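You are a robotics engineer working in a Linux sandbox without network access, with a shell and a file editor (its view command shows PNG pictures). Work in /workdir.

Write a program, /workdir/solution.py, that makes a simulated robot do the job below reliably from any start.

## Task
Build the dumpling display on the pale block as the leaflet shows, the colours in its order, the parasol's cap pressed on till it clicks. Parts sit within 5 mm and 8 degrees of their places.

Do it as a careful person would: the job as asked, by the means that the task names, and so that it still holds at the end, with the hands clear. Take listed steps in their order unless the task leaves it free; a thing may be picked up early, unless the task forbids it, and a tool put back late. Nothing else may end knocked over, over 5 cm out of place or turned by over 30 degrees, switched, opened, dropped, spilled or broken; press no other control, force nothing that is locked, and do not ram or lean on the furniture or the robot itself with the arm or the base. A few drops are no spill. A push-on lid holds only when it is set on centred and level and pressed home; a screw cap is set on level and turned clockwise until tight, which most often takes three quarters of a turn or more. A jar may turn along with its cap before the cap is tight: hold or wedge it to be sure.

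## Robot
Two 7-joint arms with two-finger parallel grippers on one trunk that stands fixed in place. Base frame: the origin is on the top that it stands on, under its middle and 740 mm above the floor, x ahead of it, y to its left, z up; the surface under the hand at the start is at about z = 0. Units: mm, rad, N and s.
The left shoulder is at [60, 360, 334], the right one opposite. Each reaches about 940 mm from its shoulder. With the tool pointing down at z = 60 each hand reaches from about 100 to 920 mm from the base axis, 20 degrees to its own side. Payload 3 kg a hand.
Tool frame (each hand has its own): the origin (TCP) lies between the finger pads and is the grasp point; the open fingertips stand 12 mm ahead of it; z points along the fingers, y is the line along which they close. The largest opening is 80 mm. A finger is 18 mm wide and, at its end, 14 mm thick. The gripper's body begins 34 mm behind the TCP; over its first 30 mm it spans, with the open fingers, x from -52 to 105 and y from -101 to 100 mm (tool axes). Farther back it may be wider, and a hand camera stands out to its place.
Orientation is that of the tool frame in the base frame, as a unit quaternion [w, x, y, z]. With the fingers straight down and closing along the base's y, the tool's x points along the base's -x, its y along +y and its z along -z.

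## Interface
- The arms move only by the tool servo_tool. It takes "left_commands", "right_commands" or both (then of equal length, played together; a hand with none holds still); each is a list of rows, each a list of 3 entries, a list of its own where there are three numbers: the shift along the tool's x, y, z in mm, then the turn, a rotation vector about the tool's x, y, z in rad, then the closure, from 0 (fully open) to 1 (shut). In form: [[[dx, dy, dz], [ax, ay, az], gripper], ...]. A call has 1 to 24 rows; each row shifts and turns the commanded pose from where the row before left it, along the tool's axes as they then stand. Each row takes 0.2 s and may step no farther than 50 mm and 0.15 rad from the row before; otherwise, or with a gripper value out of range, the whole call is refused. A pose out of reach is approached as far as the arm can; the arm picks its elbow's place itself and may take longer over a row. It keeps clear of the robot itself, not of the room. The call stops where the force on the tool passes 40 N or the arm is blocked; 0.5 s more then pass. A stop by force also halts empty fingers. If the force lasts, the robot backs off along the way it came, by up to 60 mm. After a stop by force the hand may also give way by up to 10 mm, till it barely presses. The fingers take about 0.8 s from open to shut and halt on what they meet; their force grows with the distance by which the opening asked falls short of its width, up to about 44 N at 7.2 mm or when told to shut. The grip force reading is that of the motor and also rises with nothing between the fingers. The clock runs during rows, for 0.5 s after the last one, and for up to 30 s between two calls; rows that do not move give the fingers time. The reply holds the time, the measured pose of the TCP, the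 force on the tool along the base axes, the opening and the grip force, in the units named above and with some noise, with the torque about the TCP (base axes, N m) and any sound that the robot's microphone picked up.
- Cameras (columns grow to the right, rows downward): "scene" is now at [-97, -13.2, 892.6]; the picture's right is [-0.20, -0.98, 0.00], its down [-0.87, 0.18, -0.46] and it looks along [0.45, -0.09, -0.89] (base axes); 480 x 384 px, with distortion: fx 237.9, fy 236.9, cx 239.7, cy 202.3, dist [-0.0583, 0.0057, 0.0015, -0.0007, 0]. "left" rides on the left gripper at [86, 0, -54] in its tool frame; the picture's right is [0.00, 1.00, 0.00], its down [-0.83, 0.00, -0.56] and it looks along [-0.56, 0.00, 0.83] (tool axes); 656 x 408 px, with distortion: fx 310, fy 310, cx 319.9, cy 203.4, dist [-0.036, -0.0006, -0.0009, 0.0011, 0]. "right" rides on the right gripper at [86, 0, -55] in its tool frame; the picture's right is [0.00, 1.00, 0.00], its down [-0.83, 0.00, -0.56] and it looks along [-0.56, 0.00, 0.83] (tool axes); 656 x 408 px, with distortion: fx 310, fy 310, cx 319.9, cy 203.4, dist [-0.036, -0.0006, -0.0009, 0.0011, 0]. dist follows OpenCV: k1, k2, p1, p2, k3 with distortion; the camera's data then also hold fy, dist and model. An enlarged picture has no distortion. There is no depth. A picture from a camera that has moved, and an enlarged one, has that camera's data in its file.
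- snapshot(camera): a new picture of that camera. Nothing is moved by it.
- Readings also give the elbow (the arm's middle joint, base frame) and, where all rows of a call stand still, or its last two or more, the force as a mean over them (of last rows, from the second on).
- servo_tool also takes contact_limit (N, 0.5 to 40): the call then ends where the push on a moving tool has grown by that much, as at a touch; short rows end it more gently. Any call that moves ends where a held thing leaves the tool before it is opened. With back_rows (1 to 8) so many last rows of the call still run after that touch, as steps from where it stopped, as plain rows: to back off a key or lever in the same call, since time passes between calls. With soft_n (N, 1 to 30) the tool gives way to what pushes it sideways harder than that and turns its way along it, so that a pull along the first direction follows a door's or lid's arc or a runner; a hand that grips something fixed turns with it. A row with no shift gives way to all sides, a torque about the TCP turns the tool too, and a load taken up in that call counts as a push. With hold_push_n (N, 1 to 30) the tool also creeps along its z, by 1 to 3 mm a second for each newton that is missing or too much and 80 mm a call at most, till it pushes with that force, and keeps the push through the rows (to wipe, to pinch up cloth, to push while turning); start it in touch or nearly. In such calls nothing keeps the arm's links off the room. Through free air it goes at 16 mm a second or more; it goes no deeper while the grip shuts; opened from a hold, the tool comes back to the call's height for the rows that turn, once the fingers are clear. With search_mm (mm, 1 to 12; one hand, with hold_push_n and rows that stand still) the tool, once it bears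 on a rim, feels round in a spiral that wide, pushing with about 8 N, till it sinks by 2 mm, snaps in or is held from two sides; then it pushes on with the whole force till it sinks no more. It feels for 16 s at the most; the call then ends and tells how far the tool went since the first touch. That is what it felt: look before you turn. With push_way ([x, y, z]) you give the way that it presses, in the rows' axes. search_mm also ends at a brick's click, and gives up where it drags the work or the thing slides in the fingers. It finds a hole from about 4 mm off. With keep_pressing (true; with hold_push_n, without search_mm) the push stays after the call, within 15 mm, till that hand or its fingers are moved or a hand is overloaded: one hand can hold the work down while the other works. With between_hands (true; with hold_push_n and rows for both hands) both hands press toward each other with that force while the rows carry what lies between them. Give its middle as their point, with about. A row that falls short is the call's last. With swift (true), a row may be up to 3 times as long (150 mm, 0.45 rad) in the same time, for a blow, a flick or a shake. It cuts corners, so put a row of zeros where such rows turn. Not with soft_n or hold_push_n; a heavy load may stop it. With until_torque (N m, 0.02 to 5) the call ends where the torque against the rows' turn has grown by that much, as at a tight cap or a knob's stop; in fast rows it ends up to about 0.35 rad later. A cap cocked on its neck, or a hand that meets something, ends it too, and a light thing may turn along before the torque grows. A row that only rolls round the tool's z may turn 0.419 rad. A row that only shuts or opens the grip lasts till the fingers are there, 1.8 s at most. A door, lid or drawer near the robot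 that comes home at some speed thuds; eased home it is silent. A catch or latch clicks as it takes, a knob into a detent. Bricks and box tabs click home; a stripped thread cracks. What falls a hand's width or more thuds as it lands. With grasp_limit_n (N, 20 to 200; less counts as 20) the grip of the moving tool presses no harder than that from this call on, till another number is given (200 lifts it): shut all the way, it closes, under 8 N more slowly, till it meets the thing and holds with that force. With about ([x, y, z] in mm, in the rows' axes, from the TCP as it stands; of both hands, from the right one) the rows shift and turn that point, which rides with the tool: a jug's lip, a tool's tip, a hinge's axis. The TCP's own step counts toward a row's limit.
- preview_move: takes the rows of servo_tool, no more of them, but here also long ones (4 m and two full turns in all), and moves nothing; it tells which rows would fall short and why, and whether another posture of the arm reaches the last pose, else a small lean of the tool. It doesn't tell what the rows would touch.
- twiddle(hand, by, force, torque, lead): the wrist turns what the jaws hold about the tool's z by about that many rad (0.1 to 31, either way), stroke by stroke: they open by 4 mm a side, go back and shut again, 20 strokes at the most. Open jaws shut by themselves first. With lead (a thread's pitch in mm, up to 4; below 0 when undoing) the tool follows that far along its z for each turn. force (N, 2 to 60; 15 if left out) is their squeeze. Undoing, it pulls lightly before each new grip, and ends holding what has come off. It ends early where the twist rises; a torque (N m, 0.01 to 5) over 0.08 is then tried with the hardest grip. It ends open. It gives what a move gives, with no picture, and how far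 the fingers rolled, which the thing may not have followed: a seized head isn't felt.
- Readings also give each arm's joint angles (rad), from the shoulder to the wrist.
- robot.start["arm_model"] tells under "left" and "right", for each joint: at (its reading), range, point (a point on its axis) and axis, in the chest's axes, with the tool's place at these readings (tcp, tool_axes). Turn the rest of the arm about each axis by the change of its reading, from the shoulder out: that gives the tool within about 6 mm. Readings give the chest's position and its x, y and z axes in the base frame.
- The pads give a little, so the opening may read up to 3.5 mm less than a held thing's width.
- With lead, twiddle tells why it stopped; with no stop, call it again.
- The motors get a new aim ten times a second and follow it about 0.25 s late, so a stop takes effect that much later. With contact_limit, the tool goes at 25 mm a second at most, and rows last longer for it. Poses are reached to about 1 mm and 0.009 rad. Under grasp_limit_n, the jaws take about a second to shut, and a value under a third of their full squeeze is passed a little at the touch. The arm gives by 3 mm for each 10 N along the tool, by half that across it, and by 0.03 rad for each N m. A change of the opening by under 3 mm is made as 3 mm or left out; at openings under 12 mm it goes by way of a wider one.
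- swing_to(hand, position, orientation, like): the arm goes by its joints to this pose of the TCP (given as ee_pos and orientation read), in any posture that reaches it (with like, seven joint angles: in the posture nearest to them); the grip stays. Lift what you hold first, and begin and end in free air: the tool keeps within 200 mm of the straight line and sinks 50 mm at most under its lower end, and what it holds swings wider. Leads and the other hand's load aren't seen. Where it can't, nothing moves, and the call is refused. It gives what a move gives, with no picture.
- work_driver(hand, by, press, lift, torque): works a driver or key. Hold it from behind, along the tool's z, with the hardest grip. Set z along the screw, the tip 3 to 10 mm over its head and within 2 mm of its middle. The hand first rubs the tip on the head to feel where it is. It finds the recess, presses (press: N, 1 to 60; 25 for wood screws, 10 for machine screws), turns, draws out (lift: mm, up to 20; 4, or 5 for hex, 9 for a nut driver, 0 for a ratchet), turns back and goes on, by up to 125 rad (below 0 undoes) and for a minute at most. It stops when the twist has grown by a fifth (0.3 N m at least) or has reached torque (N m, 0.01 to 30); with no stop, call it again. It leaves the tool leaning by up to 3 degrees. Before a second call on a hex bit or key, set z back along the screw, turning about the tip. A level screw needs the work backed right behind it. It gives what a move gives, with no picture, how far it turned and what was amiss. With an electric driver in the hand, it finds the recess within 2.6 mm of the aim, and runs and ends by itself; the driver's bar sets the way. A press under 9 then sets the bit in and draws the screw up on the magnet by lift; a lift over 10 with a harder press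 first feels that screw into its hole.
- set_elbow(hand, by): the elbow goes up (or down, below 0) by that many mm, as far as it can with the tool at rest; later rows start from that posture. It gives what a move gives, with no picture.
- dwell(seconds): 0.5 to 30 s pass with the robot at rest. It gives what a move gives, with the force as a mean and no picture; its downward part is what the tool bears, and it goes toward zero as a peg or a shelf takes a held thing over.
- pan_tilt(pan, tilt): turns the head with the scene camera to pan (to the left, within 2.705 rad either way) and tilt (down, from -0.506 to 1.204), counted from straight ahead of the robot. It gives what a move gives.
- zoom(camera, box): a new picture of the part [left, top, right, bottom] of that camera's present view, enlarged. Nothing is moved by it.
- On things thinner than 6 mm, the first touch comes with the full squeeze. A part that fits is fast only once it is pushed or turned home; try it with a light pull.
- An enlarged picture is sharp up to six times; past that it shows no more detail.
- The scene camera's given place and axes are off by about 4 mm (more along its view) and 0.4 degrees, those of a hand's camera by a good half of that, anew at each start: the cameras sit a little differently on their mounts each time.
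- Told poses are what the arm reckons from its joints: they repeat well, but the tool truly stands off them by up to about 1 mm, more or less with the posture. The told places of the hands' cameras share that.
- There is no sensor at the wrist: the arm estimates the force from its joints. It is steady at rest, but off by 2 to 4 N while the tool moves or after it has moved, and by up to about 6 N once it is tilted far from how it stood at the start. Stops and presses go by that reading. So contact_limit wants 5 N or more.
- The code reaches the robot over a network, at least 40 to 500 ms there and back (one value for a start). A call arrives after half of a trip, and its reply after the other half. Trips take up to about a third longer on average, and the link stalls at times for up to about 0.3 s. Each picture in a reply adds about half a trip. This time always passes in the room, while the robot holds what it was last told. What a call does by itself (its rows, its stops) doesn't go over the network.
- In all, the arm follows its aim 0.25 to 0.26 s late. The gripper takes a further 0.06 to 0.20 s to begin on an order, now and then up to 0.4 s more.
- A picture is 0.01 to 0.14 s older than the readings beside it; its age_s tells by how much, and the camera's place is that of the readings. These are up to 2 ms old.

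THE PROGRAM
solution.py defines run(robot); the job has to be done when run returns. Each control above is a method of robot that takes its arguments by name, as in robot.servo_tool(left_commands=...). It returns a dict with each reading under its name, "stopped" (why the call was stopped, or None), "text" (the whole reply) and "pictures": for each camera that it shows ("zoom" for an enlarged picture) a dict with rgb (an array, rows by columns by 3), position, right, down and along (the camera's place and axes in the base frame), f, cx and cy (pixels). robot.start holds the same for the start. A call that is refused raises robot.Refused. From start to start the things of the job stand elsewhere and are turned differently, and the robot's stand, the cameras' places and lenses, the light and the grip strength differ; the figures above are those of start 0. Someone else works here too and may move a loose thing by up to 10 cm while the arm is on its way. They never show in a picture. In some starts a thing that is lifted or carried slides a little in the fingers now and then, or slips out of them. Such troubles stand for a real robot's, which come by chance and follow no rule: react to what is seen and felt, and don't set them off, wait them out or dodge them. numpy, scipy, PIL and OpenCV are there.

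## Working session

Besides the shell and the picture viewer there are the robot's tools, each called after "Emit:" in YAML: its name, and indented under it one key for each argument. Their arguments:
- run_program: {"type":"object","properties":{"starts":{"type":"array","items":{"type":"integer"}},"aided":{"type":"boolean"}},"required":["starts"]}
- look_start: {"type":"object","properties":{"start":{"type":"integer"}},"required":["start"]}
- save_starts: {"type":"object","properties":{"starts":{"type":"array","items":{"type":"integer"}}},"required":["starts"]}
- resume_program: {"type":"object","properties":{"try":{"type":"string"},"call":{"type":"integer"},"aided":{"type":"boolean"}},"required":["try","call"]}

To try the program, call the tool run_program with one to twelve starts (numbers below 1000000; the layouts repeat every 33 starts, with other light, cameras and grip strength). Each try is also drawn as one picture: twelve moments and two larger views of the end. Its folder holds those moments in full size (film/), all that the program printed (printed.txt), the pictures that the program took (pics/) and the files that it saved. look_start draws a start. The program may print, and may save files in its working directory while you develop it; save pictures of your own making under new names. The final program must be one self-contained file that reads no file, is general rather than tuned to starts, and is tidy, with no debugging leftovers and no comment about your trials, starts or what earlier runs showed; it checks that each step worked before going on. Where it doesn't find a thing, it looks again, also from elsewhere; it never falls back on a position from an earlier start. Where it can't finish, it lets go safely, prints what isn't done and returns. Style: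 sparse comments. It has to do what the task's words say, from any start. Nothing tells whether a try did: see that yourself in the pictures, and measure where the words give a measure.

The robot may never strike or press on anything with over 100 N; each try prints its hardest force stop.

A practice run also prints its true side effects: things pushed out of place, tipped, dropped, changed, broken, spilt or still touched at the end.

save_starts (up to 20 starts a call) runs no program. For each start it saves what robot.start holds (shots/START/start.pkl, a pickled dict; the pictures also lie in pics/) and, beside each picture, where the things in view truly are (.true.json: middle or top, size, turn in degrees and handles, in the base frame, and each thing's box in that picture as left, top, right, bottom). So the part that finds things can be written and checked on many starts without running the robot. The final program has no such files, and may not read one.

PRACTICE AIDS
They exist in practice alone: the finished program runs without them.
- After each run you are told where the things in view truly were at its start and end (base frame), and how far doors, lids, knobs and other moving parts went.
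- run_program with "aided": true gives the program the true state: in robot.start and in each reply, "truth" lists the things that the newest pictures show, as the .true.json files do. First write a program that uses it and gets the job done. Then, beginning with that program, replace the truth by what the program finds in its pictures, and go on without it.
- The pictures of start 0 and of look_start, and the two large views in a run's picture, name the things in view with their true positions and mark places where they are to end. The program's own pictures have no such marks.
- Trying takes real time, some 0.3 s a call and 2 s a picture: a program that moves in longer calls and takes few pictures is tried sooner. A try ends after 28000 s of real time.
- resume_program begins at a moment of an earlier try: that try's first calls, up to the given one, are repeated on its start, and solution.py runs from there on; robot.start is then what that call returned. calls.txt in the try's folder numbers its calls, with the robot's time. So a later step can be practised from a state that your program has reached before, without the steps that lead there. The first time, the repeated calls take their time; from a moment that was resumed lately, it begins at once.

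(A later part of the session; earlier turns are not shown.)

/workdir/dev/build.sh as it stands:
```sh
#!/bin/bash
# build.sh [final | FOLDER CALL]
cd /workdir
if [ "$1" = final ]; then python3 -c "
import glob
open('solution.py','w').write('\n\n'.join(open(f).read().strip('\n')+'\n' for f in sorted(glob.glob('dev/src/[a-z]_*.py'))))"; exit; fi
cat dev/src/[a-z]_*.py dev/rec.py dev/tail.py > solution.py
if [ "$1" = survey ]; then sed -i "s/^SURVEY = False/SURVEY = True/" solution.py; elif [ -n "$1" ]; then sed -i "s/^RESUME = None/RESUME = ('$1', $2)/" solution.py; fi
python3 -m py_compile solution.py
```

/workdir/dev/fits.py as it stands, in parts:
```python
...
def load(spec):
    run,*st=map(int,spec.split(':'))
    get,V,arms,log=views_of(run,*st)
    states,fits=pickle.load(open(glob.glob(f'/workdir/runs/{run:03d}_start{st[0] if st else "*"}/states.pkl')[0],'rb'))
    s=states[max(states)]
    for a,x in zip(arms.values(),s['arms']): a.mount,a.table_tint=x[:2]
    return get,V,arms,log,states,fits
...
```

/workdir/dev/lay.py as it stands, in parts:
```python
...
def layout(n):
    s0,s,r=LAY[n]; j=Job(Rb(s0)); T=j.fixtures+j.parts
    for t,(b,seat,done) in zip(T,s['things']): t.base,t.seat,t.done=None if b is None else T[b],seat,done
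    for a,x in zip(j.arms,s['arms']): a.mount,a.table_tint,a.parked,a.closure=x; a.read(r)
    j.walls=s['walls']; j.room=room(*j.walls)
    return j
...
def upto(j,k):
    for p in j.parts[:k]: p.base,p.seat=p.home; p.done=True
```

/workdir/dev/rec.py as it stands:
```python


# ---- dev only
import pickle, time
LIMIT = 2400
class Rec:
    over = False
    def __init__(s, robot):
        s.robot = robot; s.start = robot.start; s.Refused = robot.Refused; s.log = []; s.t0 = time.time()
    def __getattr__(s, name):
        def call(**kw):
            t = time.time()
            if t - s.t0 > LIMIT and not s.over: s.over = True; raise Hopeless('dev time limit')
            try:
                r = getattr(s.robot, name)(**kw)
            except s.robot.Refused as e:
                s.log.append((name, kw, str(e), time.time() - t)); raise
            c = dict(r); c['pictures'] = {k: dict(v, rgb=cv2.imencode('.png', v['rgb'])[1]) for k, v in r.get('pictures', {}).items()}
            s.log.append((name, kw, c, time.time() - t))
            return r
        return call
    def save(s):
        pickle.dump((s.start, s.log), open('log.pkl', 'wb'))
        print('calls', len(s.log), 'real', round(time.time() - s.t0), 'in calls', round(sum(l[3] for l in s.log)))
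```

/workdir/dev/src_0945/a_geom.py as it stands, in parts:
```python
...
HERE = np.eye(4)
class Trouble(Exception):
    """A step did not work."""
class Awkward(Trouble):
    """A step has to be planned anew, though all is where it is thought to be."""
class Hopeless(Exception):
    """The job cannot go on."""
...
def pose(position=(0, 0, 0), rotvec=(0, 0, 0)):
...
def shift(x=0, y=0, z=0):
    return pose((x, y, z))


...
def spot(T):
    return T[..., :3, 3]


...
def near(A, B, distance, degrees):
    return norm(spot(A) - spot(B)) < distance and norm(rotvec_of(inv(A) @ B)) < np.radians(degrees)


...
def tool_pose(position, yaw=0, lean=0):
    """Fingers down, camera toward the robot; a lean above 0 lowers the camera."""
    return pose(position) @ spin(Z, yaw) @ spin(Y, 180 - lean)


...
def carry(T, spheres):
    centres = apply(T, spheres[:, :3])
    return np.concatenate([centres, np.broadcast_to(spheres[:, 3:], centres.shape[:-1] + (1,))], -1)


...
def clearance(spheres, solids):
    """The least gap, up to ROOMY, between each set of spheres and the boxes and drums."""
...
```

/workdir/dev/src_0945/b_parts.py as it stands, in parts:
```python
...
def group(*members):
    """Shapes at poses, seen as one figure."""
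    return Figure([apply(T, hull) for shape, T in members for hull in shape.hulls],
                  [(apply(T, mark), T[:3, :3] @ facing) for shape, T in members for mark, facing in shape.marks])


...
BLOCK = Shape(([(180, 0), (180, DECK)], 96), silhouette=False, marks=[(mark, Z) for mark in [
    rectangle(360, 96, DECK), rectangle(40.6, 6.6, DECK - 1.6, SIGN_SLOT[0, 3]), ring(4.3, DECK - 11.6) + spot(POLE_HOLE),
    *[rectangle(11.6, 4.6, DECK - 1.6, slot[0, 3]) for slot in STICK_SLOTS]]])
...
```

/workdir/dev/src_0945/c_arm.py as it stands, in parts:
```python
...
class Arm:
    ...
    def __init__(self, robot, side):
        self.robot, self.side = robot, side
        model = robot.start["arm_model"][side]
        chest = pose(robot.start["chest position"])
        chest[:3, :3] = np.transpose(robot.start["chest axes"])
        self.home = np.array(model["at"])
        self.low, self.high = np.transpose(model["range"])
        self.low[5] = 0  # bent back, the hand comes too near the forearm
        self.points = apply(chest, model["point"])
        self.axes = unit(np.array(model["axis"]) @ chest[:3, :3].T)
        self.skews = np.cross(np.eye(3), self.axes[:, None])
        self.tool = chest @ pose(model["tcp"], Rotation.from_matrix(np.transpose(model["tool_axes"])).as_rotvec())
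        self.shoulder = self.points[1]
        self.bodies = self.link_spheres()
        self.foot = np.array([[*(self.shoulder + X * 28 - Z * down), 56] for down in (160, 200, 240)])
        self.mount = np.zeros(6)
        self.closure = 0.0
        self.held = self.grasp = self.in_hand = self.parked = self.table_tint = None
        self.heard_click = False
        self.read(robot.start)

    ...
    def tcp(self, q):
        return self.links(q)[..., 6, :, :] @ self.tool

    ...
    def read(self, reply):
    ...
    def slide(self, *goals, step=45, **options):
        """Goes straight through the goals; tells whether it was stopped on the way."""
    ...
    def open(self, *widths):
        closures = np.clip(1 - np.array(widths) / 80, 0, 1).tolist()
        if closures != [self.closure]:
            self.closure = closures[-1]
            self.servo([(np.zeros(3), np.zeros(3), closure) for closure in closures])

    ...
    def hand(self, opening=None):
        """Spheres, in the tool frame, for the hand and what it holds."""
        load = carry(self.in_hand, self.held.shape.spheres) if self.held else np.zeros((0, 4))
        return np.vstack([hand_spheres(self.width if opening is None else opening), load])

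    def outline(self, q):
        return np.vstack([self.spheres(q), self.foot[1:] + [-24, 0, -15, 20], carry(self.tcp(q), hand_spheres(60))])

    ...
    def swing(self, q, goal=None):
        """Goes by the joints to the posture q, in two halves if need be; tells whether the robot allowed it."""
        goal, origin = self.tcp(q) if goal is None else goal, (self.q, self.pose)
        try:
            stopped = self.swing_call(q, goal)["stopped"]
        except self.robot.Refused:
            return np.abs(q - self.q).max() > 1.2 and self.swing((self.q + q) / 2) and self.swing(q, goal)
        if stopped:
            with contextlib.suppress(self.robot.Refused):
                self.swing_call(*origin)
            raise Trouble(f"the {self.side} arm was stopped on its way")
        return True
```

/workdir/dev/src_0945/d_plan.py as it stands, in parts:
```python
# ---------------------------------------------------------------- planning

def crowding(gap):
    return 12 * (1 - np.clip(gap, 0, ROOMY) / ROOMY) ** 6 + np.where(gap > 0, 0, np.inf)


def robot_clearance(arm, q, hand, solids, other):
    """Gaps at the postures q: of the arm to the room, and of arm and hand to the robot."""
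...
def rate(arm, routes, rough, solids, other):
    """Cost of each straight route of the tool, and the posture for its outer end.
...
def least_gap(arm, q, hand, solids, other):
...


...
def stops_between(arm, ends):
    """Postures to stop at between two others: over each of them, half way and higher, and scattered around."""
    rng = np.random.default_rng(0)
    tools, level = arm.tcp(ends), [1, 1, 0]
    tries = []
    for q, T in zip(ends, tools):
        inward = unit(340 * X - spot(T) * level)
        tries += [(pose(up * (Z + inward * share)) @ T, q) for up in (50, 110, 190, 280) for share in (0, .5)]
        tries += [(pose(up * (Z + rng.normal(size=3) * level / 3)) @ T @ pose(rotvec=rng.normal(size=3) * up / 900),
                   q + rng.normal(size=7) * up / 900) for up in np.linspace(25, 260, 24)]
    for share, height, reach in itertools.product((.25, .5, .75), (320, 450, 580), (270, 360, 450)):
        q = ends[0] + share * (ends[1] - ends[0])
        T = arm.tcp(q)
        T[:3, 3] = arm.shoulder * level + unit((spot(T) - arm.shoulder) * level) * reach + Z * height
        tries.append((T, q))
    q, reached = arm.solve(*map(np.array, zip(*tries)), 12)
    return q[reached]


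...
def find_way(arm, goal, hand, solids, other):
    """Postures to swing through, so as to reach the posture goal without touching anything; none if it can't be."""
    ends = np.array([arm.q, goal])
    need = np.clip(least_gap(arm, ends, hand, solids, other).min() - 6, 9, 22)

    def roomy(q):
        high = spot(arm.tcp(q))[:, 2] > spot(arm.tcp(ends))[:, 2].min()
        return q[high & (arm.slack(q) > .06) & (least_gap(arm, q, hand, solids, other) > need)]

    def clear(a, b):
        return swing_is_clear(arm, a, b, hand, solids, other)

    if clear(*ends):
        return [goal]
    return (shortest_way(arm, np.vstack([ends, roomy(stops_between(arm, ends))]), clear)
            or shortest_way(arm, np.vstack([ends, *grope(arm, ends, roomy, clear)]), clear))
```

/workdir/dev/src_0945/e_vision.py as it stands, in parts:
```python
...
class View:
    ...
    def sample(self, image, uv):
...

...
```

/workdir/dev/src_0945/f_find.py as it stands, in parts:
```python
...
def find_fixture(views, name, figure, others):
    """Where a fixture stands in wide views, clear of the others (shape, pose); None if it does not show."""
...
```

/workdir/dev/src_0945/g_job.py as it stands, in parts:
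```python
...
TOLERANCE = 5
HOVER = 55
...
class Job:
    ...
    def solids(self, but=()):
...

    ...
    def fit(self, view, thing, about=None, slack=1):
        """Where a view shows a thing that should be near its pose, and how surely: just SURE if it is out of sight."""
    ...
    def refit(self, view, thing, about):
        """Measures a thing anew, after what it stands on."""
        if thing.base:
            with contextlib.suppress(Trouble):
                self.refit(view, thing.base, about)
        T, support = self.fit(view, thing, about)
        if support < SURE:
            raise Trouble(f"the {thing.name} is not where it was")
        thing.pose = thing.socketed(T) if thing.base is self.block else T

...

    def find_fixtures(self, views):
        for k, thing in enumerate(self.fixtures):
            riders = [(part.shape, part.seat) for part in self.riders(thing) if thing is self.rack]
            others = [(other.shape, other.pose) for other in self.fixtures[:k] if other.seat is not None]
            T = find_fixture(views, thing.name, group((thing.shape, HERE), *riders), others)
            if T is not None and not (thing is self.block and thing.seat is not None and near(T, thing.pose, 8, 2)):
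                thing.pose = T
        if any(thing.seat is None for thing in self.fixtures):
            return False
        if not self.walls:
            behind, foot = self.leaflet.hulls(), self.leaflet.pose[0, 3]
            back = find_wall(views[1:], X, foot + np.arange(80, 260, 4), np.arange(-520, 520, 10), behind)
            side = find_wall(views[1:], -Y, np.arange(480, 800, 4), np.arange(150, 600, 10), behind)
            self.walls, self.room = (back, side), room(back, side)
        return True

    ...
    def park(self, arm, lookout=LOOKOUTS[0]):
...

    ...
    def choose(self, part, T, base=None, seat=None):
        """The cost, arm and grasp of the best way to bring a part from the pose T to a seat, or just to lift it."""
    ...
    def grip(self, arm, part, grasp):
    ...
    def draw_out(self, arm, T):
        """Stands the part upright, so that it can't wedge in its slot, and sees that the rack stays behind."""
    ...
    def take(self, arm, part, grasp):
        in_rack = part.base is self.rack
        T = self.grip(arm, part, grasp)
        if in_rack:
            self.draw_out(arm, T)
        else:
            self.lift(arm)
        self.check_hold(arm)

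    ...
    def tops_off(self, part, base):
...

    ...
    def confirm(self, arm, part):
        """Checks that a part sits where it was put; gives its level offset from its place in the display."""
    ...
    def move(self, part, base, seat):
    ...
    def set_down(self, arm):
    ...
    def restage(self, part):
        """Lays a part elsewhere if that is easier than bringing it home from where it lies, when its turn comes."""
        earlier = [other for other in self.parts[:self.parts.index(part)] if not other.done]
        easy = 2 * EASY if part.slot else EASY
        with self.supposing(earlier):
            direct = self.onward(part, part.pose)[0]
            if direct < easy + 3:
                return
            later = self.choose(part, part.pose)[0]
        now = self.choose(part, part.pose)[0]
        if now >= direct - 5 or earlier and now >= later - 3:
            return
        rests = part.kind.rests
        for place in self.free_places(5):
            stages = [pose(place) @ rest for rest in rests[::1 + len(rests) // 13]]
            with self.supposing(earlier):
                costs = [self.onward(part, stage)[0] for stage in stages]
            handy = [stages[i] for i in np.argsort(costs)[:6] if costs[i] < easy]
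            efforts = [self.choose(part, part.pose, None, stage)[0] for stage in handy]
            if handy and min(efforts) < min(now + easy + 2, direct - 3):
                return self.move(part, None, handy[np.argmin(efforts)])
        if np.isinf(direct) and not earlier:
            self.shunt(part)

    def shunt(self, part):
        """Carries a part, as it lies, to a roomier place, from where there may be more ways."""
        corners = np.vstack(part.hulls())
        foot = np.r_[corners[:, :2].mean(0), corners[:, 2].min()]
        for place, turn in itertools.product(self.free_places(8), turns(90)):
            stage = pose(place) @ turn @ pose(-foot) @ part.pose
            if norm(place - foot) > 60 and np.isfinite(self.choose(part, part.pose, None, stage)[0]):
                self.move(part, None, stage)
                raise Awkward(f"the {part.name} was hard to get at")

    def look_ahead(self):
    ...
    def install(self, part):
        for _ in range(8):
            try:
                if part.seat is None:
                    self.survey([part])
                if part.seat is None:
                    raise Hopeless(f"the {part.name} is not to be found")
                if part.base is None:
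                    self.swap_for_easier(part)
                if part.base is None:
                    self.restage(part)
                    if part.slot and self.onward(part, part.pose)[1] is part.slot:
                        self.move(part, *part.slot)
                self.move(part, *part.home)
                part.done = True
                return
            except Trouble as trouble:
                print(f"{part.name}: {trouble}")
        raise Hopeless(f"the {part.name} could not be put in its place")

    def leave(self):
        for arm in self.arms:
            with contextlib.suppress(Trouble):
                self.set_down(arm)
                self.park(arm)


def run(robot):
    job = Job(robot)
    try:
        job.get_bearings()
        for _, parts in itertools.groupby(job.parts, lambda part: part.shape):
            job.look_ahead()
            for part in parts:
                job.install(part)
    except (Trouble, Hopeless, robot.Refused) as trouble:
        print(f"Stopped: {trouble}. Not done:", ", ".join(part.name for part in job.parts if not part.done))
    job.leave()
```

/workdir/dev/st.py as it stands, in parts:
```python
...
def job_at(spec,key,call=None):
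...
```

```bash
cd /workdir; sed -n '/^46[0-9] /,$p' runs/052_start177/trace.txt | grep -v "fit block" | sed 's/array//g; s/  */ /g' | cut -c1-150 | head -22; python3 - <<'P'
import sys; sys.path.insert(0,'/workdir')
from dev.st import *
j=job_at('52:177',449,494); j.cap.seat=None; a=j.arms[0]; o=j.arms[1]; print(spot(a.pose),a.q,a.width,spot(o.pose))
print(least_gap(a,a.q[None],a.hand(),j.solids(),o.outline(o.q)), clearance(carry(a.tcp(a.q[None]),a.hand()),j.solids()),robot_clearance(a,a.q[None],a.hand(),j.solids(),o.outline(o.q)))
goal=tool_pose((400,340,600),0,-24)[None,None]; s=j.solids(); c,q=rate(a,goal,np.zeros(1),s,o.outline(o.q)); print(c,q)
t0=time.time(); print(len(find_way(a,q[0],a.hand(),s,o.outline(o.q))),time.time()-t0)
P
```

```text
460 829s !! DROP at [ 344. -111.1 195.2]
462 831s give cap pole
462 831s !! give the cap slipped out
462 831s SURVEY 1
467 835s fixtures block [360.3 4.4 -90. ] leaflet [607.9 -54.8 5.1] tray [407.1 347.4 -83.9] rack [ 398.8 -345.5 -86.1] (np.float64(750.66770751757), 
469 835s found cap (([ 315.6, -175.6, 8. ]), ([ 1., -0., 0.]))
469 835s SURVEY 1
474 851s fixtures block [360.3 4.4 -90. ] leaflet [606.1 -58.6 5.2] tray [403.9 345.2 -83.6] rack [ 398.4 -344.7 -81.2] (np.float64(750.66770751757), 
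474 851s found cap None
479 861s fixtures block [360.3 4.4 -90. ] leaflet [618.6 -57.4 6.3] tray [405.9 345.9 -83.9] rack [ 399.6 -341.2 -81.5] (np.float64(750.66770751757), 
486 861s found cap (([ 330.7, -183.9, 39.9]), ([-1., 0., 0.]))
487 885s take cap left [ -8.9 0. 14. 0. 120. 0. ] at [ 330.7 -183.9 39.9]
493 901s fit cap 0.40 d [ 7.6 -3.7 -0. ] [0. 0. 1.6]
493 901s fit cap 0.36 d [-9.3 -8.4 0. ] [0. 0. 1.2]
493 901s fit cap 0.40 d [ 7.6 -3.7 -0. ] [0. 0. 1.6]
493 901s !! grip the cap is not where it was
493 901s SURVEY 1
494 904s !! survey no room for the left hand
494 904s SURVEY 1
494 904s !! survey no room for the left hand
494 904s SURVEY 1
494 904s !! survey no room for the left hand
[ 316.3 -187.8  102.7] [ 0.88  0.74  0.51  1.71 -1.    1.37 -1.45] 0.0 [ 400.3 -340.1  600.3]
[14.41] [17.28] (array([30.]), array([14.41]))
[0.48] [[-0.01 -0.29  0.05  1.64  0.03  2.21  0.04]]
3 12.121714115142822
```

```bash
cd /workdir; python3 - <<'P'
from dev.ed import *
rep(G,'''    def find_fixtures(self, views):
''','''    def block_moved(self, views, T):
        """Whether the views bear out this pose of the block clearly better than the one it had."""
        supports = []
        for self.block.pose in T, self.block.pose:
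            supports.append(sum(self.fit(view, self.block, spot(self.block.pose))[1] for view in views))
        return supports[0] > supports[1] + .15 and not near(T, self.block.pose, 8, 2)

    def find_fixtures(self, views):
''')
rep(G,'''            if T is not None and not (thing is self.block and thing.seat is not None and near(T, thing.pose, 8, 2)):
''','''            if T is not None and (thing is not self.block or thing.seat is None or self.block_moved(views[1:], T)):
''')
rep(G,'''        in_rack = part.base is self.rack
        T = self.grip(arm, part, grasp)
        if in_rack:
            self.draw_out(arm, T)
''','''        base = part.base
        T = self.grip(arm, part, grasp)
        if base is self.rack:
            self.draw_out(arm, T)
        elif base:
            arm.slide(pose(T[:3, 2] * HOVER) @ arm.pose, contact_limit=9)
''')
rep(G,'''        if np.isinf(direct) and not earlier:
            self.shunt(part)
''','''        if np.isinf(direct) and not earlier:
            self.shunt(part)
            if part is self.cap:  # it may have fallen under the canopy
                self.shunt(self.canopy)
''')
rep(G,'''                self.move(part, None, stage)
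                raise Awkward(f"the {part.name} was hard to get at")
''','''                part.done = False
                self.move(part, None, stage)
                raise Awkward(f"the {part.name} had to be moved aside")
''')
rep(G,'''                        self.move(part, *part.slot)
                self.move(part, *part.home)
''','''                        self.move(part, *part.slot)
                if part is self.cap and not self.canopy.done:
                    self.install(self.canopy)
                self.move(part, *part.home)
''')
rep(G,'''    def leave(self):''','''    def review(self):
        """Looks at each finished stack from both sides, and stands it up again if it has been knocked aslant."""
        for part in self.parts:
            if part.done and self.tops_off(part, part.base):
                with contextlib.suppress(Trouble):
                    for arm in self.arms:
                        self.park(arm)
                    aslant = min(norm(self.confirm(arm, part)) for arm in self.arms) > TOLERANCE - 1
                    if aslant and np.isfinite(self.choose(part, part.pose, *part.home)[0]):
                        part.done = False
                        self.install(part)

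    def leave(self):''')
rep(G,'''                job.install(part)
''','''                job.install(part)
                if part.failed or part is job.cap:
                    job.review()
''')
rep(G,'''            with contextlib.suppress(Trouble):
                self.set_down(arm)
                self.park(arm)
''','''            with contextlib.suppress(Trouble, self.robot.Refused):
                self.set_down(arm)
                self.park(arm)
''')
rep(D,'''    rng = np.random.default_rng(0)
    tools, level''','''    tools, level''')
rep(D,'''    rng = np.random.default_rng(0)
    trees''','''    trees''')
s=open(D).read().replace('rng.','DICE.').replace('- planning\n\n','- planning\n\nDICE = np.random.default_rng(0)\n\n\n'); open(D,'w').write(s)
rep(D,'np.vstack([ends, roomy(stops_between(arm, ends))])','np.vstack([ends, *arm.trail[-6:], roomy(stops_between(arm, ends))])')
rep(C,'''        self.closure = 0.0
''','''        self.closure = 0.0
        self.trail = []
''')
rep(C,'''            raise Trouble(f"the {self.side} arm was stopped on its way")
''','''            raise Trouble(f"the {self.side} arm was stopped on its way")
        self.trail.append(origin[0])
''')
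P
dev/build.sh; sed -n '/^def stops_between/,/^def shortest/p' dev/src/d_plan.py | grep -n DICE; python3 - <<'P'
import sys; sys.path.insert(0,'/workdir')
from dev.st import *
get,V,arms,log,states,fits=load('52:172')
for c in 456,462,487:
  for off in (0,0),(0,30),(12,0),(0,12):
    j=job_at('52:172',438,c); j.cap.seat=None; views=[get(c-2),get(c-1),get(c)]; B=j.block.pose; j.block.pose=shift(*off)@B
    T=find_fixture(views,'block',group((BLOCK,HERE)),[]); S=[]; f=j.fit
    j.fit=lambda *a:(v:=f(*a),S.append(round(v[1],2)))[0]
    print(c,off,(spot(T)-spot(B)).round(),j.block_moved(views[1:],T),S)
P
```

```text
8:        tries += [(pose(up * (Z + DICE.normal(size=3) * level / 3)) @ T @ pose(rotvec=DICE.normal(size=3) * up / 900),
9:                   q + DICE.normal(size=7) * up / 900) for up in np.linspace(25, 260, 24)]
456 (0, 0) [-3. -2. -0.] False [np.float64(0.89), np.float64(0.96), np.float64(0.91), np.float64(0.96)]
456 (0, 30) [-3. -2. -0.] True [np.float64(0.89), np.float64(0.96), np.float64(0.62), np.float64(0.63)]
456 (12, 0) [-3. -2. -0.] True [np.float64(0.89), np.float64(0.96), np.float64(0.75), np.float64(0.95)]
456 (0, 12) [-3. -2. -0.] False [np.float64(0.89), np.float64(0.96), np.float64(0.87), np.float64(0.94)]
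462 (0, 0) [-2. 40. -0.] False [np.float64(0.61), np.float64(0.74), np.float64(0.92), np.float64(0.92)]
462 (0, 30) [-2. 40. -0.] False [np.float64(0.61), np.float64(0.74), np.float64(0.64), np.float64(0.73)]
462 (12, 0) [-2. 40. -0.] False [np.float64(0.61), np.float64(0.74), np.float64(0.68), np.float64(0.81)]
462 (0, 12) [-2. 40. -0.] False [np.float64(0.61), np.float64(0.74), np.float64(0.83), np.float64(0.83)]
487 (0, 0) [-3. 56. -0.] False [np.float64(0.65), np.float64(0.61), np.float64(0.93), np.float64(0.95)]
487 (0, 30) [-3. 56. -0.] False [np.float64(0.65), np.float64(0.61), np.float64(0.62), np.float64(0.72)]
487 (12, 0) [-3. 56. -0.] False [np.float64(0.65), np.float64(0.61), np.float64(0.68), np.float64(0.81)]
487 (0, 12) [-3. 56. -0.] False [np.float64(0.65), np.float64(0.61), np.float64(0.85), np.float64(0.83)]
```

```bash
cd /workdir; python3 - <<'P'
from dev.ed import *
sub(G,'    def block_moved','    def find_fixtures','''    def follow_block(self, views, found):
        """Parts on the block can mislead the search, so what was found has to beat the pose that the block had."""
        before, fits = self.block.pose, []
        for T in before, found:
            self.block.pose = T
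            fits += [self.fit(view, self.block, spot(T), slack=2) for view in views]
        T = max(fits, key=lambda fit: fit[1])[0]
        return before if near(T, before, 8, 2) else T

''')
sub(G,'            if T is not None and (thing is not self.block','        if any(thing.seat is None for thing in self.fixtures)','''            if T is not None:
                thing.pose = self.follow_block(views[1:], T) if thing is self.block and thing.seat is not None else T
''')
P
dev/build.sh; python3 - <<'P'
import sys; sys.path.insert(0,'/workdir')
from dev.st import *
get,V,arms,log,states,fits=load('52:172')
for c in 456,462,487:
  o=[]
  for off in (0,0),(0,30),(12,0),(0,12):
    j=job_at('52:172',438,c); j.cap.seat=None; views=[get(c-2),get(c-1),get(c)]; B=j.block.pose; j.block.pose=shift(*off)@B
    T=find_fixture(views,'block',group((BLOCK,HERE)),[])
    o.append((spot(j.follow_block(views[1:],T))-spot(B)).round())
  print(c,*o)
P
cat > /tmp/mc3.py <<'P'
import sys; sys.path.insert(0,'/workdir')
from dev.mc import *
def fake_move(j,p,base,seat):
    c,a,g=j.choose(p,p.pose,base,seat)
    j.out+=f" {p.name}>{base.name if base else 'table'}:{c:.0f}"
    if not a: raise Hopeless('x')
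    p.base,p.seat=base,seat; j.legs.clear()
Job.move=fake_move
import io,contextlib
for n in map(int,sys.argv[1:]):
  rng=np.random.default_rng(n)
  for _ in range(6):
    j=layout(n); upto(j,19); p=j.cap; T=sample(j,19,rng)
    if _%2:
        for k in range(99):
            T=sample(j,19,rng)
            if norm((spot(T)-spot(p.place))[:2])<110: break
    p.base,p.seat=None,T
    t0=time.time(); j.out=f'{n} {(spot(T)-spot(p.place))[:2].round().astype(int)} {T[2,3]:.0f}'; ok=1
    try:
        with contextlib.redirect_stdout(io.StringIO()): j.install(p)
    except Hopeless: ok=0
    print('OK' if ok else 'NO',j.out,f'{time.time()-t0:.0f}s',flush=True)
P
export OMP_NUM_THREADS=1; time (python3 - 0 7 < /tmp/mc3.py > /tmp/a.txt & python3 - 12 23 < /tmp/mc3.py > /tmp/b.txt; wait); cat /tmp/a.txt /tmp/b.txt
```

```text
456 [0. 0. 0.] [-3. -2. -0.] [-3. -2. -0.] [-3. -2. -0.]
462 [0. 0. 0.] [-3.  1.  0.] [-2. -3. -0.] [-2. -2. -0.]
487 [0. 0. 0.] [-3.  0.  0.] [-3. -3. -0.] [-3. -3. -0.]
NO 0 [38 10] 8 cap>pole:inf 3s
NO 0 [-19 -12] 40 cap>pole:inf 2s
NO 0 [  6 -32] 8 cap>pole:inf 2s
OK 0 [100 -24] 8 cap>table:25 cap>pole:5 9s
NO 0 [-9  4] 40 cap>pole:inf 3s
NO 0 [77 -3] 8 cap>pole:inf 3s
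OK 7 [ -5 -56] 8 cap>table:24 cap>pole:4 8s
OK 7 [  2 -51] 8 cap>pole:17 3s
OK 7 [   3 -140] 40 cap>table:8 cap>pole:5 11s
OK 7 [-32 -60] 8 cap>table:26 cap>pole:7 9s
OK 7 [-13 -72] 8 cap>pole:21 2s
OK 7 [-41 -75] 8 cap>table:21 cap>pole:5 6s
NO 12 [106  -3] 8 cap>pole:inf 2s
NO 12 [19 12] 40 cap>pole:inf 3s
NO 12 [116  20] 8 cap>pole:inf 2s
OK 12 [ 55 -76] 8 cap>table:16 cap>pole:7 9s
OK 12 [-38 -23] 40 cap>table:27 cap>pole:4 9s
OK 12 [ 91 -38] 8 cap>table:29 cap>pole:4 10s
NO 23 [-39 -11] 40 cap>pole:inf 4s
OK 23 [-70 -48] 8 cap>table:20 cap>pole:4 13s
OK 23 [-114  -80] 8 cap>table:16 cap>pole:4 14s
NO 23 [-49 -14] 40 cap>pole:inf 3s
OK 23 [-52 -67] 8 cap>table:12 cap>pole:4 8s
OK 23 [-99   7] 8 cap>table:23 cap>pole:7 12s
real	1m30.733s
user	2m29.453s
sys	0m0.642s
```

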